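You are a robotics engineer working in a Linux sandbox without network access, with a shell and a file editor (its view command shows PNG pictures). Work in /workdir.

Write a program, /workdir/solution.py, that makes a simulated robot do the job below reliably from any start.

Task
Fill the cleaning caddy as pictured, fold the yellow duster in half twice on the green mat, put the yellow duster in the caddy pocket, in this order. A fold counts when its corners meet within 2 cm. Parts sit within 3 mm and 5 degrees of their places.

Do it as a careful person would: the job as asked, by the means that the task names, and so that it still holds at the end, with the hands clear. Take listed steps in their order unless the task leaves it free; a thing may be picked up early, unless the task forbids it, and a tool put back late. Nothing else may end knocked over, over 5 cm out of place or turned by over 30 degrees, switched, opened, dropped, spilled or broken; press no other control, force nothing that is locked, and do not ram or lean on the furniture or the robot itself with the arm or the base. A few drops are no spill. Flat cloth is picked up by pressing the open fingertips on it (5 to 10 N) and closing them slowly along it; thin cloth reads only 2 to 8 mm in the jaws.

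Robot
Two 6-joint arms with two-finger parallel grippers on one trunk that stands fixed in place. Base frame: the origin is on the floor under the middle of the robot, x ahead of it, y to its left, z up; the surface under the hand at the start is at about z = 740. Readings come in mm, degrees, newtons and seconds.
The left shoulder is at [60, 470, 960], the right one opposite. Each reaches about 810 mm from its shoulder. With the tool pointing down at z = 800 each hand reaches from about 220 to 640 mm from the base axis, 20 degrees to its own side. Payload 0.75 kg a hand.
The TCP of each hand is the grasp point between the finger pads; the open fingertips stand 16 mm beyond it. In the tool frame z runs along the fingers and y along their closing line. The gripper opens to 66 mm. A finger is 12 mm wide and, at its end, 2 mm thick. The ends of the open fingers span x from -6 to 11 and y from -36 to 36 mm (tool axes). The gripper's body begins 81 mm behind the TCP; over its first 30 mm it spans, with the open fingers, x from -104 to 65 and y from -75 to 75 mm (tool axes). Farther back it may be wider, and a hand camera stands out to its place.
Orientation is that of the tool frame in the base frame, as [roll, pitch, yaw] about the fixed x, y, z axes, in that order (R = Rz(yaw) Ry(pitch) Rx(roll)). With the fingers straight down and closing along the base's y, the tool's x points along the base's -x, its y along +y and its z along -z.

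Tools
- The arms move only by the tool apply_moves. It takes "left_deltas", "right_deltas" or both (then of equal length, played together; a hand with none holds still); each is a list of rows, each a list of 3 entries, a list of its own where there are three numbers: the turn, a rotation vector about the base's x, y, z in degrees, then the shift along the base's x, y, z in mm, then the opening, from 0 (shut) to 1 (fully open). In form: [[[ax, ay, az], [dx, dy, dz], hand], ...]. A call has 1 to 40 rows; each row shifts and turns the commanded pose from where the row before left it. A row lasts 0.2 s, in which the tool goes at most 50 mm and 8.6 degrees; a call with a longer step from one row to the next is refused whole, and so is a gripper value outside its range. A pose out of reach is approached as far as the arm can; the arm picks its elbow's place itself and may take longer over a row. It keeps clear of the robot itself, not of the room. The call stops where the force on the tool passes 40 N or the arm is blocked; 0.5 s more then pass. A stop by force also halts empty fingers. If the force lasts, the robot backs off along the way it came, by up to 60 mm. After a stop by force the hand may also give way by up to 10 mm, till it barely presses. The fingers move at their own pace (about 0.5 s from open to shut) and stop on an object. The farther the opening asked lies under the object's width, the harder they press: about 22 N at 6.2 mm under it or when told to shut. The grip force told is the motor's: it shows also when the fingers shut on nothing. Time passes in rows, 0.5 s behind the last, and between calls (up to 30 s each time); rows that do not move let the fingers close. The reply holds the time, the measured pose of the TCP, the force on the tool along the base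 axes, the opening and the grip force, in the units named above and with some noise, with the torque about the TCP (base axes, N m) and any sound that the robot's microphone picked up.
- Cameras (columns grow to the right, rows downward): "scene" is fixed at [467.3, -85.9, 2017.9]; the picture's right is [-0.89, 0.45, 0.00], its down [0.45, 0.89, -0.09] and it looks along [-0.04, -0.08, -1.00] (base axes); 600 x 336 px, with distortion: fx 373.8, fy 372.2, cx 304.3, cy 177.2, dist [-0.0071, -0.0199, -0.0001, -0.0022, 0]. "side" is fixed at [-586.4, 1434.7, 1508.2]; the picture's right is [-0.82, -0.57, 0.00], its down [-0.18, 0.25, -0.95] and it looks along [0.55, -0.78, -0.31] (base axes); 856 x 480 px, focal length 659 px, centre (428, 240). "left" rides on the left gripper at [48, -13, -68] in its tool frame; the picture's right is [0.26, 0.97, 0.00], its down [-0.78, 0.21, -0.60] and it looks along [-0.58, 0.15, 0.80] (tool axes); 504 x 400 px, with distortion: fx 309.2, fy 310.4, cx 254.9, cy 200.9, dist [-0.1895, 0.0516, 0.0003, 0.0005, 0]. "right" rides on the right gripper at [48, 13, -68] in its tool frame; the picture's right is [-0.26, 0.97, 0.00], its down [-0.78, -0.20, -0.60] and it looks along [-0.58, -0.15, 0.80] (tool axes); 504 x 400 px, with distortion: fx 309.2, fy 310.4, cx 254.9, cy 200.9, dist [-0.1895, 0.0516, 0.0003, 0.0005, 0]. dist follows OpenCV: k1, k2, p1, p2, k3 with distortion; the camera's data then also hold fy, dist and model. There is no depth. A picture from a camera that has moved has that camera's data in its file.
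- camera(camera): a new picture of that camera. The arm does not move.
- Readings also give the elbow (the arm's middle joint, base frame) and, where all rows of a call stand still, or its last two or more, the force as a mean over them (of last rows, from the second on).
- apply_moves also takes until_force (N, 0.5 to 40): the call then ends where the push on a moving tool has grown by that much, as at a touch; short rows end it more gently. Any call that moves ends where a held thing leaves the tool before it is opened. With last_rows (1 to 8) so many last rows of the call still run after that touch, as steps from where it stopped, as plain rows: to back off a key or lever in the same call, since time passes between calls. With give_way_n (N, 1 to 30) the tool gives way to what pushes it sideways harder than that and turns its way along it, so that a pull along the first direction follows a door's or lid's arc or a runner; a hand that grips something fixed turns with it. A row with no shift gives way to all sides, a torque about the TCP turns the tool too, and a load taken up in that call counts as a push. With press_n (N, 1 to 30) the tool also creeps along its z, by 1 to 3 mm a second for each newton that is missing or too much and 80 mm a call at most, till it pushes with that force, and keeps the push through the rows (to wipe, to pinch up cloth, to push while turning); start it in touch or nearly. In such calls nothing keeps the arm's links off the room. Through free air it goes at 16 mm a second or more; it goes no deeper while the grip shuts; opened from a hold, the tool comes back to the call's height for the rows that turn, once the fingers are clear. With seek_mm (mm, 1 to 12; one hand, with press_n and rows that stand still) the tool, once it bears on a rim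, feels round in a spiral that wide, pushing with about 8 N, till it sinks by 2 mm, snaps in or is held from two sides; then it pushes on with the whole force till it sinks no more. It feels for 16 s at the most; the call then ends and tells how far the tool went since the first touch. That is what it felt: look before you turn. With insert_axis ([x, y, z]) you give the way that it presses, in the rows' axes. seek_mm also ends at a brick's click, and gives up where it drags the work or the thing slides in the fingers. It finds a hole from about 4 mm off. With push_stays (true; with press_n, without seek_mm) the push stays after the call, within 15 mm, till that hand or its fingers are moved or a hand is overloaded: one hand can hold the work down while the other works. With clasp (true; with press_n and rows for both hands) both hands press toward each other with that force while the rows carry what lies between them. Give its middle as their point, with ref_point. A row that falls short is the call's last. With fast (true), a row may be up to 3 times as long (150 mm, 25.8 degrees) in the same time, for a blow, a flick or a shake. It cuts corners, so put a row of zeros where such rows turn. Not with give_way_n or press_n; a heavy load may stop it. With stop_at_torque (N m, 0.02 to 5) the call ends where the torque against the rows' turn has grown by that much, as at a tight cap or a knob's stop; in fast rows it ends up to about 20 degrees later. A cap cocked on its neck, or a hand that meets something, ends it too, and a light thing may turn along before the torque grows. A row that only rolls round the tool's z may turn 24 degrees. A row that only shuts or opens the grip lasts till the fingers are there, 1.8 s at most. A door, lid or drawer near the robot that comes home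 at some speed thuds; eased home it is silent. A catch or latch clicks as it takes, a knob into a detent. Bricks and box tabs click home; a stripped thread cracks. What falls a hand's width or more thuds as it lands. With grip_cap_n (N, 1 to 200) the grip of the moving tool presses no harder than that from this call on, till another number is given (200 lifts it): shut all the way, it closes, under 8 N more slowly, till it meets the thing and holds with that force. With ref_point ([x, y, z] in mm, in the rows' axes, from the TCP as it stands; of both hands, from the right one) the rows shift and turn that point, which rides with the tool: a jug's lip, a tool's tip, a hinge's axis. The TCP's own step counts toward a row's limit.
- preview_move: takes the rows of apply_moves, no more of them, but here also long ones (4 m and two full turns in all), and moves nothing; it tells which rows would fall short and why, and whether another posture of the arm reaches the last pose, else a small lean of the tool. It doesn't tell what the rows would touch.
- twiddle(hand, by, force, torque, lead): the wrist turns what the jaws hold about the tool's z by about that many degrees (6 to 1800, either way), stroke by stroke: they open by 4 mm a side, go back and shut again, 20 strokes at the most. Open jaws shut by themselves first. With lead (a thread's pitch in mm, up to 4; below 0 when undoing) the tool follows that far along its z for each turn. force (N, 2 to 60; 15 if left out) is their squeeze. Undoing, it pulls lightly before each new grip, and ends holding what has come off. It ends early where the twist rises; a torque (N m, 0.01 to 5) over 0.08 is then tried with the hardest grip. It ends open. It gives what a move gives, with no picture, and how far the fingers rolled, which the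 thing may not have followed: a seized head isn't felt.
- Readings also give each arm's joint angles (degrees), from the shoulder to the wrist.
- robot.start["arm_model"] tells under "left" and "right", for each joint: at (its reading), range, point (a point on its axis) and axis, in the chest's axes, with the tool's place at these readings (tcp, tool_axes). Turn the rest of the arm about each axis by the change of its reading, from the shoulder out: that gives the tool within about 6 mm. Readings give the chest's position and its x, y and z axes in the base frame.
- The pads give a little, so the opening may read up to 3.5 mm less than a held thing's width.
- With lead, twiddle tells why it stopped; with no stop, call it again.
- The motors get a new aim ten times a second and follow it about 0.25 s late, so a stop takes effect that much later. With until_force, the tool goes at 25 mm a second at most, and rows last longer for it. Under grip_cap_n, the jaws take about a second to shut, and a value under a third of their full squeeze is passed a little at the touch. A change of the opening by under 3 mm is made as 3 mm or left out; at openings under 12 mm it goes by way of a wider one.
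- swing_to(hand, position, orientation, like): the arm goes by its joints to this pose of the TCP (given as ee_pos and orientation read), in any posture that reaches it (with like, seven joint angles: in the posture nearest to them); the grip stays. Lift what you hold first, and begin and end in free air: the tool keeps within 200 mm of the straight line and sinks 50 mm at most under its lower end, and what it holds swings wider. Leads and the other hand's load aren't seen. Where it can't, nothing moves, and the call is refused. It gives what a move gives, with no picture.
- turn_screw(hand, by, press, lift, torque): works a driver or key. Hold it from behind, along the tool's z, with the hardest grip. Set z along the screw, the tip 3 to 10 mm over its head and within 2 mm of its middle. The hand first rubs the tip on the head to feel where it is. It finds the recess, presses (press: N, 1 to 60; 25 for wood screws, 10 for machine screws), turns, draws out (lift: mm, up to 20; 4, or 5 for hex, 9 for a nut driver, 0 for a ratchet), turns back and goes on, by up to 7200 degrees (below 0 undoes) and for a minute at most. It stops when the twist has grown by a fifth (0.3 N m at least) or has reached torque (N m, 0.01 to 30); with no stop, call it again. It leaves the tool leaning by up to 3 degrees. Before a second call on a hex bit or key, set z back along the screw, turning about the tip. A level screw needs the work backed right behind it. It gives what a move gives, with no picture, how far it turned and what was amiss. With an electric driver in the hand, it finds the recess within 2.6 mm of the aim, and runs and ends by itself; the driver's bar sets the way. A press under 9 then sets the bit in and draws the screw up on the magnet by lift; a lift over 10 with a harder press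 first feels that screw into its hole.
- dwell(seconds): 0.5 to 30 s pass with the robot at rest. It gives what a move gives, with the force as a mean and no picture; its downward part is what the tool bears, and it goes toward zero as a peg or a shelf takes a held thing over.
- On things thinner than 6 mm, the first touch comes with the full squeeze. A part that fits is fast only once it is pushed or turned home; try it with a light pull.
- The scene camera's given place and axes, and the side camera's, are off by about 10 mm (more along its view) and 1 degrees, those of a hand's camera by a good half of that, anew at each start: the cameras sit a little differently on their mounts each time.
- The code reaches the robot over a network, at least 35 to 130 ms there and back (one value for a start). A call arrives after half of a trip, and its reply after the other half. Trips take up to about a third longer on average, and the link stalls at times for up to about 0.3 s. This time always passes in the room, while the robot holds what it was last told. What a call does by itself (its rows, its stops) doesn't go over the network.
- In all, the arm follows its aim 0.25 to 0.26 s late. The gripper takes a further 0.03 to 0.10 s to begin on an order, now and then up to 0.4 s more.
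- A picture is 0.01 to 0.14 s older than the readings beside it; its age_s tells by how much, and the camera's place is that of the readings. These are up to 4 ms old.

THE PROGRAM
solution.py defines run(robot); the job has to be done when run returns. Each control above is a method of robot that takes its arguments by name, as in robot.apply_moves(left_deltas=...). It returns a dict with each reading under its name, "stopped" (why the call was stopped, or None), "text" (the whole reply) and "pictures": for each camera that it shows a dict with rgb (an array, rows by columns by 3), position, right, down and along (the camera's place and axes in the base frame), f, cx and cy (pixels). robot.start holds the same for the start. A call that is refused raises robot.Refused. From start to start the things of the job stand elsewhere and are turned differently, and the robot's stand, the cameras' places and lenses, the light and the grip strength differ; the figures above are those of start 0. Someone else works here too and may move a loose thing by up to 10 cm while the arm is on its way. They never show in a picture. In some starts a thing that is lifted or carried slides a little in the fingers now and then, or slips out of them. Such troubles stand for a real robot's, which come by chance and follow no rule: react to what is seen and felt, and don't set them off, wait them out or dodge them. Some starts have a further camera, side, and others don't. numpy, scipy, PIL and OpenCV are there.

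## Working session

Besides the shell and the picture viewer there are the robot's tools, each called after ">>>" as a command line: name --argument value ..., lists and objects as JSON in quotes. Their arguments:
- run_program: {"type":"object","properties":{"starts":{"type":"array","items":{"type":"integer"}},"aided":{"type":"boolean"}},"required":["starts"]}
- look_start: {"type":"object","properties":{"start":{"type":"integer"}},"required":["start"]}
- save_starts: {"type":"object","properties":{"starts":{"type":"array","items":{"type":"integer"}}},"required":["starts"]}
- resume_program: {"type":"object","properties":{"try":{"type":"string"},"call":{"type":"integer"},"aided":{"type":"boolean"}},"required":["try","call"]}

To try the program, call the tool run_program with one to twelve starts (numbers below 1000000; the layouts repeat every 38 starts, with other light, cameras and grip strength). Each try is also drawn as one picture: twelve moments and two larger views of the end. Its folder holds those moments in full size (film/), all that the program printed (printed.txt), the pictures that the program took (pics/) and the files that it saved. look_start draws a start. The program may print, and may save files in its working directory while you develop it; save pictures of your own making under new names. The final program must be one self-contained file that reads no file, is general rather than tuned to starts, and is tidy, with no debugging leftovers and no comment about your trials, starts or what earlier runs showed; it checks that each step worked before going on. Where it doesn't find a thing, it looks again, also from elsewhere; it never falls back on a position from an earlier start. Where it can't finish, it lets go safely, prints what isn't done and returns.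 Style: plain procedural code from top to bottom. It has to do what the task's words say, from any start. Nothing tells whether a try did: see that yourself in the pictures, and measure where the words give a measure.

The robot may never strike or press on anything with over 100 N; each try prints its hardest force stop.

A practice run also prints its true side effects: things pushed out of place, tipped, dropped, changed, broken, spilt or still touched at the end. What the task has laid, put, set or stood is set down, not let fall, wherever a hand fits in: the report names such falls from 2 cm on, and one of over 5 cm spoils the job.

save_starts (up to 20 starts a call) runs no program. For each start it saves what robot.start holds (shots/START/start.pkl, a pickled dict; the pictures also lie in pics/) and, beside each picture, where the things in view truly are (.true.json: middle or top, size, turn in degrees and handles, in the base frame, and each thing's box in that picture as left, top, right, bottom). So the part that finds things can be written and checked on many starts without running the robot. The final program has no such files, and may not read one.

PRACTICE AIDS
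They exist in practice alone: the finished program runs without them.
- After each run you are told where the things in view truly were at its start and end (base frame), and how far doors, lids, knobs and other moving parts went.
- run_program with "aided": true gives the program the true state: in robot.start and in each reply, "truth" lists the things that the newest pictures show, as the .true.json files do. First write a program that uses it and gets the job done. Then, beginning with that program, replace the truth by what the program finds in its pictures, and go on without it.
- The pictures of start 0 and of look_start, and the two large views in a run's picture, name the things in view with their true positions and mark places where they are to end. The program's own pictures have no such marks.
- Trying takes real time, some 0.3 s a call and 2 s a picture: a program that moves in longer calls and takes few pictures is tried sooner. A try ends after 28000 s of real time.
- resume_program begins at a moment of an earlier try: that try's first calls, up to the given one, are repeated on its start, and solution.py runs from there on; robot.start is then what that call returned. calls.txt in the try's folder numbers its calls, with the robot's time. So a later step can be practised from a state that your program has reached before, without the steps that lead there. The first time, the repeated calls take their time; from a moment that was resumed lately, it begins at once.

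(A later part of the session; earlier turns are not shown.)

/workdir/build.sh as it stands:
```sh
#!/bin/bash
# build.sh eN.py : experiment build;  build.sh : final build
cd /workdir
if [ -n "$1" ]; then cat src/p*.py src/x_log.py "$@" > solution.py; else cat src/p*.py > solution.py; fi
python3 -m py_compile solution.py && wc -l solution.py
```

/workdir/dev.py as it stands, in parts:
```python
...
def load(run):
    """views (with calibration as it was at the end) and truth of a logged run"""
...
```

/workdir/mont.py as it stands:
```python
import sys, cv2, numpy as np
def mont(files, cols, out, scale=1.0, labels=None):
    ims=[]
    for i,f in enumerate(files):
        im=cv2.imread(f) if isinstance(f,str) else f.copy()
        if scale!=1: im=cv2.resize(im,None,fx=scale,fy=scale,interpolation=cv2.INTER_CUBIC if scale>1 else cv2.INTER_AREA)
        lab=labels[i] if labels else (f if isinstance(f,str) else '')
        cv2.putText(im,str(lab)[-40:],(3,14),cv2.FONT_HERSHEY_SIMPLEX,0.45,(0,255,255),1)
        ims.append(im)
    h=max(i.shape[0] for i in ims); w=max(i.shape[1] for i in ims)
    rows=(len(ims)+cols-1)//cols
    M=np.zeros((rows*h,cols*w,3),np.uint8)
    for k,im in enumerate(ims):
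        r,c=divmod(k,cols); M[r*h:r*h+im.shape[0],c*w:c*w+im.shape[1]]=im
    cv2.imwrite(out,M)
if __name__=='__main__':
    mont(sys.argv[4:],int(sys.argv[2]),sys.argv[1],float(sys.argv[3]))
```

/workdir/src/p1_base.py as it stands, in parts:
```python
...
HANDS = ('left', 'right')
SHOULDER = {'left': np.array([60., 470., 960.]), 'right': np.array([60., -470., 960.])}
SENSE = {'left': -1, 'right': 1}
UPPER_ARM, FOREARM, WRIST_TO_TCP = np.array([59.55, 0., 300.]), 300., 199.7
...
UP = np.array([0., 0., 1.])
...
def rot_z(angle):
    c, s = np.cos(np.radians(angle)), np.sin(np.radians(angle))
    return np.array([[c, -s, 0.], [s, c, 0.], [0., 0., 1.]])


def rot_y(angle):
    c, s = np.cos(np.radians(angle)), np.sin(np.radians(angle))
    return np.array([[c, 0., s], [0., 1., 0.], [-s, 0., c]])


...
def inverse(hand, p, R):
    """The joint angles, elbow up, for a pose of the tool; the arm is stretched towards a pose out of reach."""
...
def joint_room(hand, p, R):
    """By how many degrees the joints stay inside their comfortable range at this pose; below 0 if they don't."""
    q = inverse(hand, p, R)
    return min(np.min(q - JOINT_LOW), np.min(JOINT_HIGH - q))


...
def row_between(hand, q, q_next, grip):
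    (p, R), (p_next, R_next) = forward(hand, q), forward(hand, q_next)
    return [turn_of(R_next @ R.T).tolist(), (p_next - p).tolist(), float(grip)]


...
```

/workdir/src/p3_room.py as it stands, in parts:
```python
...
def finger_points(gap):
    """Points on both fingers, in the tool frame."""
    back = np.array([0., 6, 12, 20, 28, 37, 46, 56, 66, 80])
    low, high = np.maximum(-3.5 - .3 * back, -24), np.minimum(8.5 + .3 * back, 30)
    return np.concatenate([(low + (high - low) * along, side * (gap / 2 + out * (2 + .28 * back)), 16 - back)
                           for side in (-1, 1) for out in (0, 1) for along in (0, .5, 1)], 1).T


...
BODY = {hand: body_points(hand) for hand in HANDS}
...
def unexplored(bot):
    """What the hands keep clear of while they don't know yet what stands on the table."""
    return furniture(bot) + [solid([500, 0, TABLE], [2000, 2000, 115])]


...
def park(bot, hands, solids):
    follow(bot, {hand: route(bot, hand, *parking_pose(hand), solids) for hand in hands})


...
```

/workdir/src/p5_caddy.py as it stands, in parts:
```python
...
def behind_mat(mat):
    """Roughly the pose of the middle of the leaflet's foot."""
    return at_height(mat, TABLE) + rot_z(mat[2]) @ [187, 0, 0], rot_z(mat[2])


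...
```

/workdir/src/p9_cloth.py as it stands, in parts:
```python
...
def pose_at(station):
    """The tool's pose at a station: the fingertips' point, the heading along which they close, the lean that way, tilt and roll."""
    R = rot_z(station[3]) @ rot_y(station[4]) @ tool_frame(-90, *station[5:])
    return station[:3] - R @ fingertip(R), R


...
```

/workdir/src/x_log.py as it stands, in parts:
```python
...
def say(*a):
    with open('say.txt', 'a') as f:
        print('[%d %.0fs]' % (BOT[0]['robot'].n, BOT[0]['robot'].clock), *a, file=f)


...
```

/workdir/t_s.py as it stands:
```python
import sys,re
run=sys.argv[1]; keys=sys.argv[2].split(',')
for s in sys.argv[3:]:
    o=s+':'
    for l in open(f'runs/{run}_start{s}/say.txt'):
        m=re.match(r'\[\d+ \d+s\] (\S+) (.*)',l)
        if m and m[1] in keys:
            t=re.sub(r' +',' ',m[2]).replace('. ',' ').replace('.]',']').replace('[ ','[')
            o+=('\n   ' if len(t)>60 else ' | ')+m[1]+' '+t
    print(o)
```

>>> run_program --starts '[25,63,101,139,6,44,82,120,24,62,100,138]' --aided true

```text
start 25: the program ran to its end; ended at 105 s after 37 calls; force stops 0; side effects: none; picture: runs/024_start25/film.png
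truly, at the start (base frame, mm): cleaning caddy middle [457.0, -351.0, 753.0], turned -86.0 degrees; contact spray can middle [427.0, 279.0, 792.0], turned 131.0 degrees; key polish bottle middle [557.0, 435.0, 788.0], turned 116.0 degrees; swab tube middle [473.0, 352.0, 782.0], turned -149.0 degrees; key brush middle [659.0, 313.0, 786.0], turned -10.0 degrees; head cleaner bottle middle [732.0, 371.0, 775.0], turned -66.0 degrees; fader grease pot middle [599.0, 293.0, 763.0], turned -95.0 degrees; dust blower middle [498.0, 279.0, 794.0], turned -48.0 degrees; cleaning cassette box middle [350.0, 383.0, 773.0], turned -75.0 degrees; screen wipes pack middle [316.0, 279.0, 770.0], turned -15.0 degrees; yellow duster middle [448.0, -10.0, 743.0], its own corners [[298.0, 131.0, 743.0], [306.0, -150.0, 744.0], [590.0, -146.0, 743.0], [581.0, 135.0, 743.0]], 100% lying open; green mat top [460.0, 15.0, 742.0], turned -90.0 degrees; caddy pocket top [384.0, -356.0, 746.0], turned -86.0 degrees; orange patch lead middle [455.0, 562.0, 742.0]; purple patch lead middle [545.0, 562.0, 742.0]; caddy leaflet middle [744.0, 15.0, 873.0], turned -90.0 degrees
truly, at the end (base frame, mm): cleaning caddy middle [457.0, -351.0, 753.0], turned -86.0 degrees; contact spray can middle [427.0, 279.0, 792.0], turned 131.0 degrees; key polish bottle middle [557.0, 435.0, 788.0], turned 116.0 degrees; swab tube middle [473.0, 352.0, 782.0], turned -149.0 degrees; key brush middle [659.0, 313.0, 786.0], turned -10.0 degrees; head cleaner bottle middle [732.0, 371.0, 775.0], turned -66.0 degrees; fader grease pot middle [599.0, 293.0, 763.0], turned -95.0 degrees; dust blower middle [498.0, 279.0, 794.0], turned -48.0 degrees; cleaning cassette box middle [350.0, 383.0, 773.0], turned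 -75.0 degrees; screen wipes pack middle [316.0, 279.0, 770.0], turned -15.0 degrees; yellow duster middle [403.0, -97.0, 755.0], its own corners [[454.0, -153.0, 743.0], [408.0, -75.0, 759.0], [447.0, -129.0, 755.0], [457.0, -163.0, 743.0]], 24% lying open; green mat top [460.0, 15.0, 742.0], turned -90.0 degrees; caddy pocket top [384.0, -356.0, 746.0], turned -86.0 degrees; yellow patch lead middle [365.0, 637.0, 742.0]; yellow patch plug middle [343.0, 734.0, 745.0], turned -177.0 degrees; yellow patch plug middle [387.0, 734.0, 745.0], turned -176.0 degrees

start 63: the program ran to its end; ended at 103 s after 33 calls; force stops 0; side effects: none; picture: runs/024_start63/film.png
truly, at the start (base frame, mm): cleaning caddy middle [457.0, -351.0, 753.0], turned -86.0 degrees; contact spray can middle [427.0, 279.0, 792.0], turned 131.0 degrees; key polish bottle middle [557.0, 435.0, 788.0], turned 116.0 degrees; swab tube middle [473.0, 352.0, 782.0], turned -149.0 degrees; key brush middle [659.0, 313.0, 786.0], turned -10.0 degrees; head cleaner bottle middle [732.0, 371.0, 775.0], turned -66.0 degrees; fader grease pot middle [599.0, 292.0, 763.0], turned -95.0 degrees; dust blower middle [498.0, 278.0, 794.0], turned -48.0 degrees; cleaning cassette box middle [350.0, 383.0, 773.0], turned -75.0 degrees; screen wipes pack middle [316.0, 279.0, 770.0], turned -15.0 degrees; yellow duster middle [448.0, -10.0, 743.0], its own corners [[298.0, 131.0, 743.0], [306.0, -150.0, 744.0], [590.0, -146.0, 743.0], [581.0, 135.0, 743.0]], 100% lying open; green mat top [460.0, 15.0, 742.0], turned -90.0 degrees; caddy pocket top [384.0, -356.0, 746.0], turned -86.0 degrees; caddy leaflet middle [744.0, 15.0, 873.0], turned -90.0 degrees
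truly, at the end (base frame, mm): cleaning caddy middle [457.0, -351.0, 753.0], turned -86.0 degrees; contact spray can middle [427.0, 279.0, 792.0], turned 131.0 degrees; key polish bottle middle [557.0, 435.0, 788.0], turned 116.0 degrees; swab tube middle [473.0, 352.0, 782.0], turned -149.0 degrees; key brush middle [659.0, 313.0, 786.0], turned -10.0 degrees; head cleaner bottle middle [732.0, 371.0, 775.0], turned -66.0 degrees; fader grease pot middle [599.0, 292.0, 763.0], turned -95.0 degrees; dust blower middle [498.0, 278.0, 794.0], turned -48.0 degrees; cleaning cassette box middle [350.0, 383.0, 773.0], turned -75.0 degrees; screen wipes pack middle [316.0, 279.0, 770.0], turned -15.0 degrees; yellow duster middle [432.0, -87.0, 751.0], its own corners [[487.0, -174.0, 743.0], [483.0, -140.0, 746.0], [489.0, -149.0, 746.0], [488.0, -155.0, 743.0]], 26% lying open; green mat top [460.0, 15.0, 742.0], turned -90.0 degrees; caddy pocket top [384.0, -356.0, 746.0], turned -86.0 degrees; yellow patch lead middle [365.0, 637.0, 742.0]; orange patch plug middle [433.0, 659.0, 745.0], turned -177.0 degrees; orange patch lead middle [455.0, 562.0, 742.0]

start 101: the program ran to its end; ended at 104 s after 36 calls; force stops 0; side effects: none; picture: runs/024_start101/film.png
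truly, at the start (base frame, mm): cleaning caddy middle [457.0, -351.0, 753.0], turned -86.0 degrees; contact spray can middle [427.0, 279.0, 792.0], turned 131.0 degrees; key polish bottle middle [557.0, 435.0, 788.0], turned 116.0 degrees; swab tube middle [473.0, 352.0, 782.0], turned -149.0 degrees; key brush middle [659.0, 313.0, 786.0], turned -10.0 degrees; head cleaner bottle middle [732.0, 371.0, 775.0], turned -66.0 degrees; fader grease pot middle [599.0, 292.0, 763.0], turned -95.0 degrees; dust blower middle [498.0, 278.0, 794.0], turned -48.0 degrees; cleaning cassette box middle [350.0, 383.0, 773.0], turned -75.0 degrees; screen wipes pack middle [316.0, 279.0, 770.0], turned -15.0 degrees; yellow duster middle [448.0, -10.0, 743.0], its own corners [[298.0, 131.0, 743.0], [306.0, -150.0, 744.0], [590.0, -146.0, 743.0], [581.0, 135.0, 743.0]], 100% lying open; green mat top [460.0, 15.0, 742.0], turned -90.0 degrees; caddy pocket top [384.0, -356.0, 746.0], turned -86.0 degrees; orange patch lead middle [455.0, 562.0, 742.0]; purple patch lead middle [545.0, 562.0, 742.0]; caddy leaflet middle [744.0, 15.0, 873.0], turned -90.0 degrees
truly, at the end (base frame, mm): cleaning caddy middle [457.0, -351.0, 753.0], turned -86.0 degrees; contact spray can middle [427.0, 279.0, 792.0], turned 131.0 degrees; key polish bottle middle [557.0, 435.0, 788.0], turned 116.0 degrees; swab tube middle [473.0, 352.0, 782.0], turned -149.0 degrees; key brush middle [659.0, 313.0, 786.0], turned -10.0 degrees; head cleaner bottle middle [732.0, 371.0, 775.0], turned -66.0 degrees; fader grease pot middle [599.0, 292.0, 763.0], turned -95.0 degrees; dust blower middle [498.0, 278.0, 794.0], turned -48.0 degrees; cleaning cassette box middle [350.0, 383.0, 773.0], turned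 -75.0 degrees; screen wipes pack middle [316.0, 279.0, 770.0], turned -15.0 degrees; yellow duster middle [455.0, -70.0, 753.0], its own corners [[512.0, -162.0, 743.0], [505.0, -125.0, 746.0], [515.0, -123.0, 745.0], [514.0, -141.0, 743.0]], 25% lying open; green mat top [460.0, 15.0, 742.0], turned -90.0 degrees; caddy pocket top [384.0, -356.0, 746.0], turned -86.0 degrees; yellow patch lead middle [365.0, 637.0, 742.0]; orange patch lead middle [455.0, 562.0, 742.0]; orange patch plug middle [477.0, 659.0, 745.0], turned -176.0 degrees

start 139: the program ran to its end; ended at 106 s after 33 calls; force stops 0; side effects: none; picture: runs/024_start139/film.png
truly, at the start (base frame, mm): cleaning caddy middle [457.0, -351.0, 753.0], turned -86.0 degrees; contact spray can middle [427.0, 279.0, 792.0], turned 131.0 degrees; key polish bottle middle [557.0, 435.0, 788.0], turned 116.0 degrees; swab tube middle [473.0, 352.0, 782.0], turned -149.0 degrees; key brush middle [659.0, 313.0, 786.0], turned -10.0 degrees; head cleaner bottle middle [732.0, 371.0, 775.0], turned -66.0 degrees; fader grease pot middle [599.0, 292.0, 763.0], turned -95.0 degrees; dust blower middle [498.0, 278.0, 794.0], turned -48.0 degrees; cleaning cassette box middle [350.0, 383.0, 773.0], turned -75.0 degrees; screen wipes pack middle [316.0, 279.0, 770.0], turned -15.0 degrees; yellow duster middle [448.0, -10.0, 743.0], its own corners [[298.0, 131.0, 743.0], [306.0, -150.0, 744.0], [590.0, -146.0, 743.0], [581.0, 135.0, 743.0]], 100% lying open; green mat top [460.0, 15.0, 742.0], turned -90.0 degrees; caddy pocket top [384.0, -356.0, 746.0], turned -86.0 degrees; yellow patch plug middle [343.0, 734.0, 745.0], turned -177.0 degrees; yellow patch plug middle [387.0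, 734.0, 745.0], turned -176.0 degrees; yellow patch lead middle [365.0, 637.0, 742.0]
truly, at the end (base frame, mm): cleaning caddy middle [457.0, -351.0, 753.0], turned -86.0 degrees; contact spray can middle [427.0, 279.0, 792.0], turned 131.0 degrees; key polish bottle middle [557.0, 435.0, 788.0], turned 116.0 degrees; swab tube middle [473.0, 352.0, 782.0], turned -149.0 degrees; key brush middle [659.0, 313.0, 786.0], turned -10.0 degrees; head cleaner bottle middle [732.0, 371.0, 775.0], turned -66.0 degrees; fader grease pot middle [599.0, 292.0, 763.0], turned -95.0 degrees; dust blower middle [498.0, 278.0, 794.0], turned -48.0 degrees; cleaning cassette box middle [350.0, 383.0, 773.0], turned -75.0 degrees; screen wipes pack middle [316.0, 279.0, 770.0], turned -15.0 degrees; yellow duster middle [424.0, -92.0, 750.0], its own corners [[468.0, -181.0, 743.0], [472.0, -128.0, 745.0], [460.0, -174.0, 745.0], [498.0, -159.0, 743.0]], 29% lying open; green mat top [460.0, 15.0, 742.0], turned -90.0 degrees; caddy pocket top [384.0, -356.0, 746.0], turned -86.0 degrees; yellow patch lead middle [365.0, 637.0, 742.0]; yellow patch plug middle [343.0, 734.0, 745.0], turned -177.0 degrees; yellow patch plug middle [387.0, 734.0, 745.0], turned -176.0 degrees

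start 6: the program ran to its end; ended at 106 s after 35 calls; force stops 0; side effects: none; picture: runs/024_start6/film.png
truly, at the start (base frame, mm): cleaning caddy middle [464.0, -347.0, 753.0], turned -80.0 degrees; contact spray can middle [631.0, 370.0, 792.0], turned 12.0 degrees; key polish bottle middle [752.0, 305.0, 788.0], turned -61.0 degrees; swab tube middle [378.0, 331.0, 782.0], turned -53.0 degrees; key brush middle [497.0, 314.0, 786.0], turned -1.0 degrees; head cleaner bottle middle [391.0, 260.0, 775.0], turned -114.0 degrees; fader grease pot middle [303.0, 300.0, 763.0], turned 80.0 degrees; dust blower middle [585.0, 444.0, 794.0], turned -179.0 degrees; cleaning cassette box middle [437.0, 412.0, 773.0], turned -73.0 degrees; screen wipes pack middle [563.0, 325.0, 770.0], turned 84.0 degrees; yellow duster middle [449.0, 23.0, 743.0], its own corners [[302.0, 168.0, 743.0], [304.0, -113.0, 744.0], [587.0, -116.0, 743.0], [586.0, 165.0, 743.0]], 100% lying open; green mat top [460.0, 15.0, 742.0], turned -90.0 degrees; caddy pocket top [392.0, -359.0, 746.0], turned -80.0 degrees; yellow patch plug middle [343.0, 734.0, 745.0], turned -177.0 degrees; yellow patch plug middle [387.0, 734.0, 745.0], turned -176.0 degrees; yellow patch lead middle [365.0, 637.0, 742.0]
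truly, at the end (base frame, mm): cleaning caddy middle [464.0, -347.0, 753.0], turned -80.0 degrees; contact spray can middle [631.0, 370.0, 792.0], turned 12.0 degrees; key polish bottle middle [752.0, 305.0, 788.0], turned -61.0 degrees; swab tube middle [378.0, 331.0, 782.0], turned -53.0 degrees; key brush middle [497.0, 314.0, 786.0], turned -1.0 degrees; head cleaner bottle middle [391.0, 260.0, 775.0], turned -114.0 degrees; fader grease pot middle [303.0, 300.0, 763.0], turned 80.0 degrees; dust blower middle [585.0, 444.0, 794.0], turned -179.0 degrees; cleaning cassette box middle [437.0, 412.0, 773.0], turned -73.0 degrees; screen wipes pack middle [563.0, 325.0, 770.0], turned 84.0 degrees; yellow duster middle [432.0, -89.0, 752.0], its own corners [[456.0, -97.0, 743.0], [396.0, -119.0, 755.0], [458.0, -130.0, 751.0], [480.0, -170.0, 748.0]], 27% lying open; green mat top [460.0, 15.0, 742.0], turned -90.0 degrees; yellow patch lead middle [365.0, 637.0, 742.0]; yellow patch plug middle [343.0, 734.0, 745.0], turned -177.0 degrees; yellow patch plug middle [387.0, 734.0, 745.0], turned -176.0 degrees; orange patch plug middle [433.0, 659.0, 745.0], turned -177.0 degrees

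start 44: the program ran to its end; ended at 103 s after 32 calls; force stops 0; side effects: none; picture: runs/024_start44/film.png
truly, at the start (base frame, mm): cleaning caddy middle [464.0, -347.0, 753.0], turned -80.0 degrees; contact spray can middle [631.0, 370.0, 792.0], turned 12.0 degrees; key polish bottle middle [752.0, 305.0, 788.0], turned -61.0 degrees; swab tube middle [378.0, 331.0, 782.0], turned -53.0 degrees; key brush middle [497.0, 314.0, 786.0], turned -1.0 degrees; head cleaner bottle middle [391.0, 260.0, 775.0], turned -114.0 degrees; fader grease pot middle [303.0, 300.0, 763.0], turned 80.0 degrees; dust blower middle [585.0, 444.0, 794.0], turned -179.0 degrees; cleaning cassette box middle [437.0, 412.0, 773.0], turned -73.0 degrees; screen wipes pack middle [563.0, 325.0, 770.0], turned 84.0 degrees; yellow duster middle [449.0, 23.0, 743.0], its own corners [[302.0, 168.0, 743.0], [304.0, -113.0, 744.0], [587.0, -116.0, 743.0], [586.0, 165.0, 743.0]], 100% lying open; green mat top [460.0, 15.0, 742.0], turned -90.0 degrees; caddy pocket top [392.0, -359.0, 746.0], turned -80.0 degrees
truly, at the end (base frame, mm): cleaning caddy middle [464.0, -347.0, 753.0], turned -80.0 degrees; contact spray can middle [631.0, 370.0, 792.0], turned 12.0 degrees; key polish bottle middle [752.0, 305.0, 788.0], turned -61.0 degrees; swab tube middle [378.0, 331.0, 782.0], turned -53.0 degrees; key brush middle [497.0, 314.0, 786.0], turned -1.0 degrees; head cleaner bottle middle [391.0, 260.0, 775.0], turned -114.0 degrees; fader grease pot middle [303.0, 300.0, 763.0], turned 80.0 degrees; dust blower middle [585.0, 444.0, 794.0], turned -179.0 degrees; cleaning cassette box middle [437.0, 412.0, 773.0], turned -73.0 degrees; screen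 wipes pack middle [563.0, 325.0, 770.0], turned 84.0 degrees; yellow duster middle [474.0, -82.0, 755.0], its own corners [[549.0, -173.0, 743.0], [521.0, -142.0, 745.0], [529.0, -143.0, 746.0], [509.0, -148.0, 743.0]], 28% lying open; green mat top [460.0, 15.0, 742.0], turned -90.0 degrees; caddy pocket top [392.0, -359.0, 746.0], turned -80.0 degrees; yellow patch lead middle [365.0, 637.0, 742.0]; yellow patch plug middle [343.0, 734.0, 745.0], turned -177.0 degrees; yellow patch plug middle [387.0, 734.0, 745.0], turned -176.0 degrees

start 82: the program ran to its end; ended at 107 s after 36 calls; force stops 0; side effects: none; picture: runs/024_start82/film.png
truly, at the start (base frame, mm): cleaning caddy middle [464.0, -347.0, 753.0], turned -80.0 degrees; contact spray can middle [631.0, 370.0, 792.0], turned 12.0 degrees; key polish bottle middle [752.0, 305.0, 788.0], turned -61.0 degrees; swab tube middle [378.0, 331.0, 782.0], turned -53.0 degrees; key brush middle [497.0, 314.0, 786.0], turned -1.0 degrees; head cleaner bottle middle [391.0, 260.0, 775.0], turned -114.0 degrees; fader grease pot middle [303.0, 299.0, 763.0], turned 80.0 degrees; dust blower middle [585.0, 443.0, 794.0], turned -179.0 degrees; cleaning cassette box middle [438.0, 412.0, 773.0], turned -73.0 degrees; screen wipes pack middle [563.0, 325.0, 770.0], turned 84.0 degrees; yellow duster middle [449.0, 23.0, 743.0], its own corners [[302.0, 168.0, 743.0], [304.0, -113.0, 744.0], [587.0, -116.0, 743.0], [586.0, 164.0, 743.0]], 100% lying open; green mat top [460.0, 15.0, 742.0], turned -90.0 degrees; caddy pocket top [392.0, -360.0, 746.0], turned -80.0 degrees; caddy leaflet middle [744.0, 15.0, 873.0], turned -90.0 degrees
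truly, at the end (base frame, mm): cleaning caddy middle [464.0, -347.0, 753.0], turned -80.0 degrees; contact spray can middle [631.0, 370.0, 792.0], turned 12.0 degrees; key polish bottle middle [752.0, 305.0, 788.0], turned -61.0 degrees; swab tube middle [378.0, 331.0, 782.0], turned -53.0 degrees; key brush middle [497.0, 314.0, 786.0], turned -1.0 degrees; head cleaner bottle middle [391.0, 260.0, 775.0], turned -114.0 degrees; fader grease pot middle [303.0, 299.0, 763.0], turned 80.0 degrees; dust blower middle [585.0, 443.0, 794.0], turned -179.0 degrees; cleaning cassette box middle [438.0, 412.0, 773.0], turned -73.0 degrees; screen wipes pack middle [563.0, 325.0, 770.0], turned 84.0 degrees; yellow duster middle [429.0, -84.0, 751.0], its own corners [[493.0, -177.0, 743.0], [481.0, -139.0, 746.0], [493.0, -139.0, 745.0], [494.0, -150.0, 743.0]], 26% lying open; green mat top [460.0, 15.0, 742.0], turned -90.0 degrees; caddy pocket top [392.0, -360.0, 746.0], turned -80.0 degrees; yellow patch lead middle [365.0, 637.0, 742.0]; yellow patch plug middle [343.0, 734.0, 745.0], turned -177.0 degrees; yellow patch plug middle [387.0, 734.0, 745.0], turned -176.0 degrees

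start 120: the program ran to its end; ended at 107 s after 37 calls; force stops 0; side effects: none; picture: runs/024_start120/film.png
truly, at the start (base frame, mm): cleaning caddy middle [464.0, -347.0, 753.0], turned -80.0 degrees; contact spray can middle [631.0, 370.0, 792.0], turned 12.0 degrees; key polish bottle middle [752.0, 305.0, 788.0], turned -61.0 degrees; swab tube middle [378.0, 331.0, 782.0], turned -53.0 degrees; key brush middle [497.0, 314.0, 786.0], turned -1.0 degrees; head cleaner bottle middle [391.0, 260.0, 775.0], turned -114.0 degrees; fader grease pot middle [303.0, 299.0, 763.0], turned 80.0 degrees; dust blower middle [585.0, 443.0, 794.0], turned -179.0 degrees; cleaning cassette box middle [438.0, 412.0, 773.0], turned -73.0 degrees; screen wipes pack middle [563.0, 325.0, 770.0], turned 84.0 degrees; yellow duster middle [449.0, 23.0, 743.0], its own corners [[302.0, 168.0, 743.0], [304.0, -113.0, 744.0], [587.0, -116.0, 743.0], [586.0, 164.0, 743.0]], 100% lying open; green mat top [460.0, 15.0, 742.0], turned -90.0 degrees; caddy pocket top [392.0, -360.0, 746.0], turned -80.0 degrees; yellow patch plug middle [343.0, 734.0, 745.0], turned -177.0 degrees; yellow patch plug middle [387.0, 734.0, 745.0], turned -176.0 degrees; yellow patch lead middle [365.0, 637.0, 742.0]
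truly, at the end (base frame, mm): cleaning caddy middle [464.0, -347.0, 753.0], turned -80.0 degrees; contact spray can middle [631.0, 370.0, 792.0], turned 12.0 degrees; key polish bottle middle [752.0, 305.0, 788.0], turned -61.0 degrees; swab tube middle [378.0, 331.0, 782.0], turned -53.0 degrees; key brush middle [497.0, 314.0, 786.0], turned -1.0 degrees; head cleaner bottle middle [391.0, 260.0, 775.0], turned -114.0 degrees; fader grease pot middle [303.0, 299.0, 763.0], turned 80.0 degrees; dust blower middle [585.0, 443.0, 794.0], turned -179.0 degrees; cleaning cassette box middle [438.0, 412.0, 773.0], turned -73.0 degrees; screen wipes pack middle [563.0, 325.0, 770.0], turned 84.0 degrees; yellow duster middle [450.0, -73.0, 752.0], its own corners [[530.0, -163.0, 743.0], [507.0, -107.0, 749.0], [510.0, -113.0, 750.0], [498.0, -120.0, 743.0]], 30% lying open; green mat top [460.0, 15.0, 742.0], turned -90.0 degrees; caddy pocket top [392.0, -360.0, 746.0], turned -80.0 degrees; yellow patch lead middle [365.0, 637.0, 742.0]; yellow patch plug middle [343.0, 734.0, 745.0], turned -177.0 degrees; yellow patch plug middle [387.0, 734.0, 745.0], turned -176.0 degrees

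start 24: the program ran to its end; ended at 104 s after 36 calls; force stops 0; side effects: none; picture: runs/024_start24/film.png
truly, at the start (base frame, mm): cleaning caddy middle [533.0, -518.0, 753.0], turned -92.0 degrees; contact spray can middle [695.0, 291.0, 792.0], turned 4.0 degrees; key polish bottle middle [628.0, 195.0, 788.0], turned 156.0 degrees; swab tube middle [468.0, 201.0, 782.0], turned -130.0 degrees; key brush middle [349.0, 369.0, 786.0], turned -141.0 degrees; head cleaner bottle middle [567.0, 247.0, 775.0], turned 18.0 degrees; fader grease pot middle [524.0, 349.0, 763.0], turned 174.0 degrees; dust blower middle [386.0, 174.0, 794.0], turned 65.0 degrees; cleaning cassette box middle [334.0, 254.0, 773.0], turned -90.0 degrees; screen wipes pack middle [310.0, 158.0, 770.0], turned 12.0 degrees; yellow duster middle [457.0, -100.0, 743.0], its own corners [[298.0, 31.0, 743.0], [324.0, -249.0, 744.0], [607.0, -227.0, 743.0], [581.0, 53.0, 743.0]], 100% lying open; green mat top [460.0, -85.0, 742.0], turned -90.0 degrees; caddy pocket top [460.0, -515.0, 746.0], turned -92.0 degrees; yellow patch plug middle [343.0, 634.0, 745.0], turned -177.0 degrees; yellow patch plug middle [387.0, 634.0, 745.0], turned -176.0 degrees; modular synth middle [490.0, 805.0, 772.0], turned -90.0 degrees
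truly, at the end (base frame, mm): cleaning caddy middle [533.0, -518.0, 753.0], turned -92.0 degrees; contact spray can middle [695.0, 291.0, 792.0], turned 4.0 degrees; key polish bottle middle [628.0, 195.0, 788.0], turned 156.0 degrees; swab tube middle [468.0, 201.0, 782.0], turned -130.0 degrees; key brush middle [349.0, 369.0, 786.0], turned -141.0 degrees; head cleaner bottle middle [567.0, 247.0, 775.0], turned 18.0 degrees; fader grease pot middle [524.0, 349.0, 763.0], turned 174.0 degrees; dust blower middle [386.0, 174.0, 794.0], turned 65.0 degrees; cleaning cassette box middle [334.0, 254.0, 773.0], turned -90.0 degrees; screen wipes pack middle [310.0, 158.0, 770.0], turned 12.0 degrees; yellow duster middle [439.0, -198.0, 749.0], its own corners [[496.0, -287.0, 741.0], [444.0, -199.0, 745.0], [505.0, -263.0, 745.0], [510.0, -266.0, 743.0]], 29% lying open; green mat top [460.0, -85.0, 742.0], turned -90.0 degrees; caddy pocket top [460.0, -515.0, 746.0], turned -92.0 degrees; yellow patch plug middle [343.0, 634.0, 745.0], turned -177.0 degrees; yellow patch plug middle [387.0, 634.0, 745.0], turned -176.0 degrees; yellow patch lead middle [365.0, 537.0, 742.0]

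start 62: the program ran to its end; ended at 105 s after 35 calls; force stops 0; side effects: none; picture: runs/024_start62/film.png
truly, at the start (base frame, mm): cleaning caddy middle [533.0, -518.0, 753.0], turned -92.0 degrees; contact spray can middle [695.0, 291.0, 792.0], turned 4.0 degrees; key polish bottle middle [628.0, 195.0, 788.0], turned 156.0 degrees; swab tube middle [468.0, 201.0, 782.0], turned -130.0 degrees; key brush middle [349.0, 369.0, 786.0], turned -141.0 degrees; head cleaner bottle middle [567.0, 247.0, 775.0], turned 18.0 degrees; fader grease pot middle [524.0, 349.0, 763.0], turned 174.0 degrees; dust blower middle [386.0, 174.0, 794.0], turned 65.0 degrees; cleaning cassette box middle [334.0, 254.0, 773.0], turned -90.0 degrees; screen wipes pack middle [310.0, 158.0, 770.0], turned 12.0 degrees; yellow duster middle [457.0, -100.0, 743.0], its own corners [[298.0, 31.0, 743.0], [324.0, -249.0, 744.0], [607.0, -227.0, 743.0], [581.0, 53.0, 743.0]], 100% lying open; green mat top [460.0, -85.0, 742.0], turned -90.0 degrees; caddy pocket top [460.0, -515.0, 746.0], turned -92.0 degrees; caddy leaflet middle [743.0, -65.0, 873.0], turned -88.0 degrees
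truly, at the end (base frame, mm): cleaning caddy middle [533.0, -518.0, 753.0], turned -92.0 degrees; contact spray can middle [695.0, 291.0, 792.0], turned 4.0 degrees; key polish bottle middle [628.0, 195.0, 788.0], turned 156.0 degrees; swab tube middle [468.0, 201.0, 782.0], turned -130.0 degrees; key brush middle [349.0, 369.0, 786.0], turned -141.0 degrees; head cleaner bottle middle [567.0, 247.0, 775.0], turned 18.0 degrees; fader grease pot middle [524.0, 349.0, 763.0], turned 174.0 degrees; dust blower middle [386.0, 174.0, 794.0], turned 65.0 degrees; cleaning cassette box middle [334.0, 254.0, 773.0], turned -90.0 degrees; screen wipes pack middle [310.0, 158.0, 770.0], turned 12.0 degrees; yellow duster middle [427.0, -188.0, 753.0], its own corners [[496.0, -284.0, 742.0], [469.0, -235.0, 747.0], [479.0, -241.0, 749.0], [496.0, -254.0, 743.0]], 27% lying open; green mat top [460.0, -85.0, 742.0], turned -90.0 degrees; caddy pocket top [460.0, -515.0, 746.0], turned -92.0 degrees; yellow patch plug middle [343.0, 634.0, 745.0], turned -177.0 degrees; yellow patch plug middle [387.0, 634.0, 745.0], turned -176.0 degrees; yellow patch lead middle [365.0, 537.0, 742.0]

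start 100: the program ran to its end; ended at 98 s after 32 calls; force stops 0; side effects: none; picture: runs/024_start100/film.png
truly, at the start (base frame, mm): cleaning caddy middle [533.0, -518.0, 753.0], turned -92.0 degrees; contact spray can middle [695.0, 291.0, 792.0], turned 4.0 degrees; key polish bottle middle [628.0, 195.0, 788.0], turned 156.0 degrees; swab tube middle [468.0, 201.0, 782.0], turned -130.0 degrees; key brush middle [349.0, 369.0, 786.0], turned -141.0 degrees; head cleaner bottle middle [567.0, 247.0, 775.0], turned 18.0 degrees; fader grease pot middle [524.0, 349.0, 763.0], turned 174.0 degrees; dust blower middle [386.0, 174.0, 794.0], turned 65.0 degrees; cleaning cassette box middle [334.0, 254.0, 773.0], turned -90.0 degrees; screen wipes pack middle [310.0, 158.0, 770.0], turned 12.0 degrees; yellow duster middle [457.0, -100.0, 743.0], its own corners [[298.0, 31.0, 743.0], [324.0, -249.0, 744.0], [607.0, -227.0, 743.0], [581.0, 53.0, 743.0]], 100% lying open; green mat top [460.0, -85.0, 742.0], turned -90.0 degrees; caddy pocket top [460.0, -515.0, 746.0], turned -92.0 degrees
truly, at the end (base frame, mm): cleaning caddy middle [533.0, -518.0, 753.0], turned -92.0 degrees; contact spray can middle [695.0, 291.0, 792.0], turned 4.0 degrees; key polish bottle middle [628.0, 195.0, 788.0], turned 156.0 degrees; swab tube middle [468.0, 201.0, 782.0], turned -130.0 degrees; key brush middle [349.0, 369.0, 786.0], turned -141.0 degrees; head cleaner bottle middle [567.0, 247.0, 775.0], turned 18.0 degrees; fader grease pot middle [524.0, 349.0, 763.0], turned 174.0 degrees; dust blower middle [386.0, 174.0, 794.0], turned 65.0 degrees; cleaning cassette box middle [334.0, 254.0, 773.0], turned -90.0 degrees; screen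 wipes pack middle [310.0, 158.0, 770.0], turned 12.0 degrees; yellow duster middle [428.0, -188.0, 752.0], its own corners [[521.0, -278.0, 743.0], [458.0, -244.0, 748.0], [476.0, -232.0, 749.0], [461.0, -252.0, 743.0]], 29% lying open; green mat top [460.0, -85.0, 742.0], turned -90.0 degrees; caddy pocket top [460.0, -515.0, 746.0], turned -92.0 degrees; yellow patch plug middle [343.0, 634.0, 745.0], turned -177.0 degrees; yellow patch plug middle [387.0, 634.0, 745.0], turned -176.0 degrees; yellow patch lead middle [365.0, 537.0, 742.0]

start 138: the program ran to its end; ended at 101 s after 34 calls; force stops 0; side effects: none; picture: runs/024_start138/film.png
truly, at the start (base frame, mm): cleaning caddy middle [533.0, -518.0, 753.0], turned -92.0 degrees; contact spray can middle [695.0, 291.0, 792.0], turned 4.0 degrees; key polish bottle middle [628.0, 195.0, 788.0], turned 156.0 degrees; swab tube middle [468.0, 201.0, 782.0], turned -130.0 degrees; key brush middle [349.0, 369.0, 786.0], turned -141.0 degrees; head cleaner bottle middle [567.0, 247.0, 775.0], turned 18.0 degrees; fader grease pot middle [524.0, 349.0, 763.0], turned 174.0 degrees; dust blower middle [386.0, 174.0, 794.0], turned 65.0 degrees; cleaning cassette box middle [334.0, 254.0, 773.0], turned -90.0 degrees; screen wipes pack middle [310.0, 158.0, 770.0], turned 12.0 degrees; yellow duster middle [457.0, -100.0, 743.0], its own corners [[298.0, 31.0, 743.0], [324.0, -249.0, 744.0], [607.0, -227.0, 743.0], [581.0, 53.0, 743.0]], 100% lying open; green mat top [460.0, -85.0, 742.0], turned -90.0 degrees; caddy pocket top [460.0, -515.0, 746.0], turned -92.0 degrees; caddy leaflet middle [743.0, -65.0, 873.0], turned -88.0 degrees
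truly, at the end (base frame, mm): cleaning caddy middle [533.0, -518.0, 753.0], turned -92.0 degrees; contact spray can middle [695.0, 291.0, 792.0], turned 4.0 degrees; key polish bottle middle [628.0, 195.0, 788.0], turned 156.0 degrees; swab tube middle [468.0, 201.0, 782.0], turned -130.0 degrees; key brush middle [349.0, 369.0, 786.0], turned -141.0 degrees; head cleaner bottle middle [567.0, 247.0, 775.0], turned 18.0 degrees; fader grease pot middle [524.0, 349.0, 763.0], turned 174.0 degrees; dust blower middle [386.0, 174.0, 794.0], turned 65.0 degrees; cleaning cassette box middle [334.0, 254.0, 773.0], turned -90.0 degrees; screen wipes pack middle [310.0, 158.0, 770.0], turned 12.0 degrees; yellow duster middle [485.0, -190.0, 757.0], its own corners [[571.0, -262.0, 743.0], [523.0, -229.0, 747.0], [540.0, -235.0, 755.0], [503.0, -245.0, 743.0]], 24% lying open; green mat top [460.0, -85.0, 742.0], turned -90.0 degrees; caddy pocket top [460.0, -515.0, 746.0], turned -92.0 degrees; yellow patch plug middle [343.0, 634.0, 745.0], turned -177.0 degrees; yellow patch lead middle [365.0, 537.0, 742.0]; orange patch plug middle [433.0, 559.0, 745.0], turned -177.0 degrees
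```

```bash
cd /workdir; python3 t_s.py 024 second,MISSED,pinch,shift,RESULT2 25 63 101 139 6 44 82 120 24 62 100 138 | sed 's/ top 7[0-9.]*//g'; for s in 25 63 101 139; do grep -E 'closed2|apex2|there2' runs/024_start$s/say.txt | cut -d' ' -f3- | cut -c1-150; done;  python3 - <<'EOF'
from dev import *
ims=[];lab=[]
for s in (25,63,101,139,6,44,82,120,24,62,100,138):
    L=[e for e in pickle.load(open(f'runs/024_start{s}/log.pkl','rb')) if e['call']=='camera' and e['kw']['camera']=='right']
    for e in L[-1:]:
        ims.append(e['reply']['pictures']['right']['rgb'][:300,50:450,::-1].copy()); lab.append(f"{s} {e['n']}")
mont(ims,4,'v/a.png',1,lab)
EOF
```

```text
25: | second 0.5 50 8 3 7 | shift [-45 -22 2] | RESULT2 [-46 78 16] [-7 24 12] [3 -10 0] max 102
63: | second 0.35 50 8 3 7 | shift [-11 -29 1] | RESULT2 [-4 34 3] [2 25 3] [1 19 0] max 34
101: | second 0.25 50 8 3 7 | shift [15 -13 1] | RESULT2 [-7 37 3] [3 39 2] [2 21 0] max 39
139: | second 0.5 38 8 3 7 | shift [-16 -33 2] | RESULT2 [4 53 2] [-8 7 2] [30 22 0] max 53
6: | second 0.35 38 8 3 7 | shift [-31 3 4] | RESULT2 [-60 -22 12] [2 -33 8] [24 -73 5] max 99
44: | second 0.25 38 8 3 7 | shift [31 -24 1] | RESULT2 [-28 31 2] [-20 30 3] [-40 25 0] max 47 top 806.0
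82: | second 0.5 62 8 3 7 | shift [-5 -28 1] | RESULT2 [-12 38 3] [-0 38 2] [1 27 0] max 40
120: | second 0.35 62 8 3 7 | shift [15 -7 1] | RESULT2 [-23 56 6] [-20 50 7] [-32 43 0] max 61
24: | second 0.42 44 8 2 7 | shift [4 -42 0] | RESULT2 [-52 88 4] [9 24 4] [14 21 2] max 102
62: | second 0.42 44 8 4 7 | shift [-18 -25 1] | RESULT2 [-27 49 5] [-17 43 7] [0 30 1] max 56
100: | second 0.42 30 8 3 7 | shift [-17 -13 1] | RESULT2 [-63 34 5] [-45 46 6] [-60 26 0] max 72
138: | second 0.15 38 8 3 7 | shift [38 -18 1] | RESULT2 [-48 33 4] [-31 27 12] [-68 17 0] max 70
closed2 (483 133 743) (480 -139 759) (479 -124 786) (483 129 745) top 789 open 0.47 r(431 -109 743) g4.6 F4
apex2 (457 -152 743) (440 -14 810) (501 20 852) (457 -159 745) top 874 open 0.28 r(433 29 844) g4.0 F0
there2 (458 -152 743) (409 -76 758) (442 -132 757) (461 -162 743) top 790 open 0.22 r(388 -111 758) g4.3 F-2
closed2 (486 130 743) (484 -125 743) (488 -127 746) (487 127 745) top 766 open 0.47 r(448 -107 743) g3.0 F4
apex2 (491 -173 743) (494 16 842) (495 6 841) (492 -153 743) top 866 open 0.35 r(454 31 847) g3.0 F-0
there2 (491 -173 744) (475 -127 746) (484 -141 749) (492 -154 743) top 785 open 0.26 r(443 -120 756) g3.0 F-4
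closed2 (489 131 743) (482 -119 744) (493 -122 755) (487 130 745) top 763 open 0.48 r(465 -107 744) g3.0 F6
apex2 (516 -154 743) (486 26 840) (494 15 851) (517 -137 743) top 865 open 0.32 r(466 33 846) g2.6 F1
there2 (515 -159 743) (503 -110 753) (511 -116 767) (517 -138 743) top 779 open 0.25 r(482 -102 755) g2.6 F-4
closed2 (485 131 743) (475 -147 743) (476 -148 761) (483 127 745) top 763 open 0.49 r(427 -120 743) g2.8 F3
apex2 (469 -176 745) (454 -22 842) (461 -7 843) (501 -156 743) top 859 open 0.38 r(433 31 846) g2.8 F-1
there2 (471 -179 743) (475 -127 746) (453 -168 753) (501 -157 743) top 771 open 0.29 r(416 -134 757) g2.8 F-2
```

View /workdir/v/a.png

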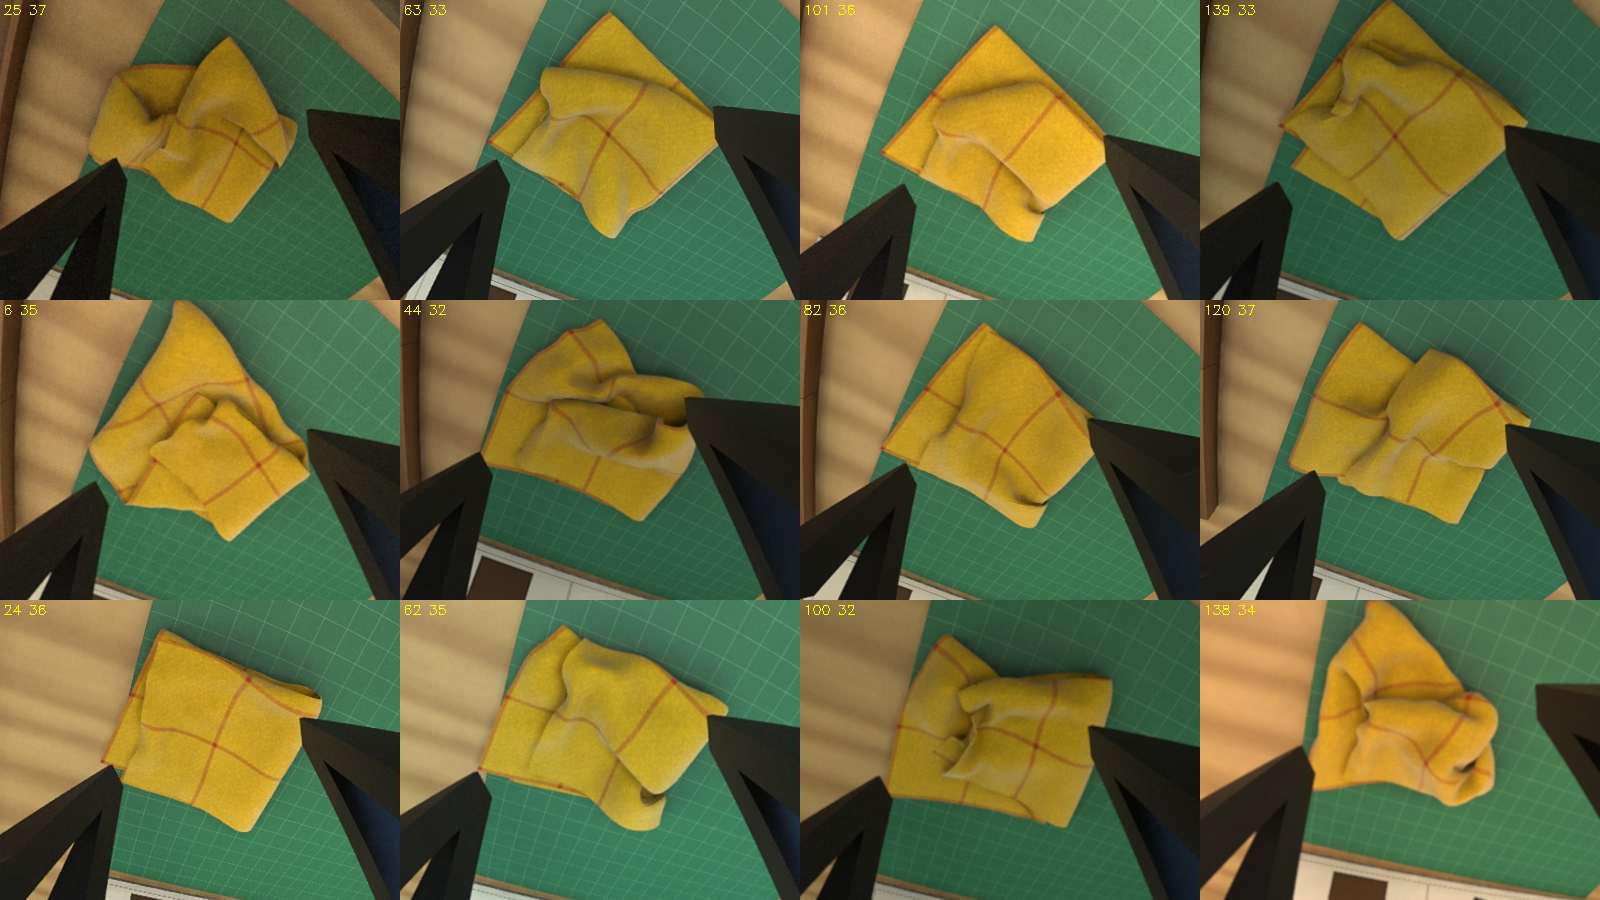

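```bash
cd /workdir; cat > e12.py <<'EOF'
def arm_points(hand, p, R, gap=40):
    q = inverse(hand, p, R)
    elbow = SHOULDER[hand] + rot_z(SENSE[hand] * q[0]) @ rot_y(q[1]) @ UPPER_ARM
    return p + np.concatenate([finger_points(gap), BODY[hand]]) @ R.T, np.linspace(elbow, p - R[:, 2] * WRIST_TO_TCP, 12)


def apart(left, right):
    (a, fa), (b, fb) = arm_points('left', *left), arm_points('right', *right)
    return cKDTree(a).query(b)[0].min(), min(cKDTree(a).query(fb)[0].min(), cKDTree(b).query(fa)[0].min()) - 35


def experiment(bot):
    bot.update({'leaflet': behind_mat(np.array([460., 0, 0])), 'parts': {}})
    park(bot, HANDS, unexplored(bot))
    robot = bot['robot']
    for theta, near, far, rl, rr in [(20, -45, -5, 0, 0), (20, -45, -5, 180, 0), (20, -45, -5, 0, 180), (20, -45, -5, 180, 180), (20, -30, -5, 180, 0), (20, -30, -5, 0, 180),
                                     (45, -45, -5, 0, 0), (45, -45, -5, 180, 0), (45, -45, -5, 0, 180), (45, -45, -5, 180, 180), (90, -30, 30, 180, 0), (90, -30, 30, 0, 180), (90, -15, 15, 180, 0), (90, -15, 15, 0, 180)]:
        u = rot_z(-theta)[:, 0]
        c = np.array([430., -60, 760])
        rows, info = {h: [] for h in HANDS}, []
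        last = {h: bot[h]['aim'] for h in HANDS}
        D = [260, 220, 190, 170, 150, 135, 120, 105, 90]
        for i, d in enumerate([260] + D):
            poses = {'left': pose_at(np.r_[c - u * (d - 65) + (i == 0) * 100 * UP, -90 - theta, 0, near, rl]), 'right': pose_at(np.r_[c + u * 65 + (i == 0) * 100 * UP, -90 - theta, 0, far, rr])}
            for h in HANDS:
                q = inverse(h, *poses[h])
                rows[h].append(row_between(h, last[h], q, .6))
                last[h] = q
            info.append((d, *np.round(apart(poses['left'], poses['right']))))
        say('CONFIG', theta, near, far, rl, rr, 'room', [round(joint_room(h, *poses[h])) for h in HANDS], np.array(info)[1:].astype(int).tolist())
        try:
            say(robot.preview_move(left_deltas=rows['left'], right_deltas=rows['right'])['text'][:700])
        except Exception as e:
            say('ERR', e)
EOF
./build.sh e12.py
```

```text
1924 solution.py
```

>>> run_program --starts '[24]' --aided true

```text
start 24: the program ran to its end; ended at 7 s after 17 calls; force stops 0; side effects: none; picture: runs/025_start24/film.png
truly, at the start (base frame, mm): cleaning caddy middle [533.0, -518.0, 753.0], turned -92.0 degrees; contact spray can middle [695.0, 291.0, 792.0], turned 4.0 degrees; key polish bottle middle [628.0, 195.0, 788.0], turned 156.0 degrees; swab tube middle [468.0, 201.0, 782.0], turned -130.0 degrees; key brush middle [349.0, 369.0, 786.0], turned -141.0 degrees; head cleaner bottle middle [567.0, 247.0, 775.0], turned 18.0 degrees; fader grease pot middle [524.0, 349.0, 763.0], turned 174.0 degrees; dust blower middle [386.0, 174.0, 794.0], turned 65.0 degrees; cleaning cassette box middle [334.0, 254.0, 773.0], turned -90.0 degrees; screen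 wipes pack middle [310.0, 158.0, 770.0], turned 12.0 degrees; yellow duster middle [457.0, -100.0, 743.0], its own corners [[298.0, 31.0, 743.0], [324.0, -249.0, 744.0], [607.0, -227.0, 743.0], [581.0, 53.0, 743.0]], 100% lying open; green mat top [460.0, -85.0, 742.0], turned -90.0 degrees; caddy pocket top [460.0, -515.0, 746.0], turned -92.0 degrees; yellow patch plug middle [343.0, 634.0, 745.0], turned -177.0 degrees; yellow patch plug middle [387.0, 634.0, 745.0], turned -176.0 degrees; modular synth middle [490.0, 805.0, 772.0], turned -90.0 degrees
truly, at the end (base frame, mm): cleaning caddy middle [533.0, -518.0, 753.0], turned -92.0 degrees; contact spray can middle [695.0, 291.0, 792.0], turned 4.0 degrees; key polish bottle middle [628.0, 195.0, 788.0], turned 156.0 degrees; swab tube middle [468.0, 201.0, 782.0], turned -130.0 degrees; key brush middle [349.0, 369.0, 786.0], turned -141.0 degrees; head cleaner bottle middle [567.0, 247.0, 775.0], turned 18.0 degrees; fader grease pot middle [524.0, 349.0, 763.0], turned 174.0 degrees; dust blower middle [386.0, 174.0, 794.0], turned 65.0 degrees; cleaning cassette box middle [334.0, 254.0, 773.0], turned -90.0 degrees; screen wipes pack middle [310.0, 158.0, 770.0], turned 12.0 degrees; yellow duster middle [457.0, -100.0, 743.0], its own corners [[298.0, 31.0, 743.0], [324.0, -249.0, 744.0], [607.0, -227.0, 743.0], [581.0, 53.0, 743.0]], 100% lying open; green mat top [460.0, -85.0, 742.0], turned -90.0 degrees; caddy pocket top [460.0, -515.0, 746.0], turned -92.0 degrees; yellow patch plug middle [343.0, 634.0, 745.0], turned -177.0 degrees; yellow patch plug middle [387.0, 634.0, 745.0], turned -176.0 degrees; yellow patch lead middle [365.0, 537.0, 742.0]
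```

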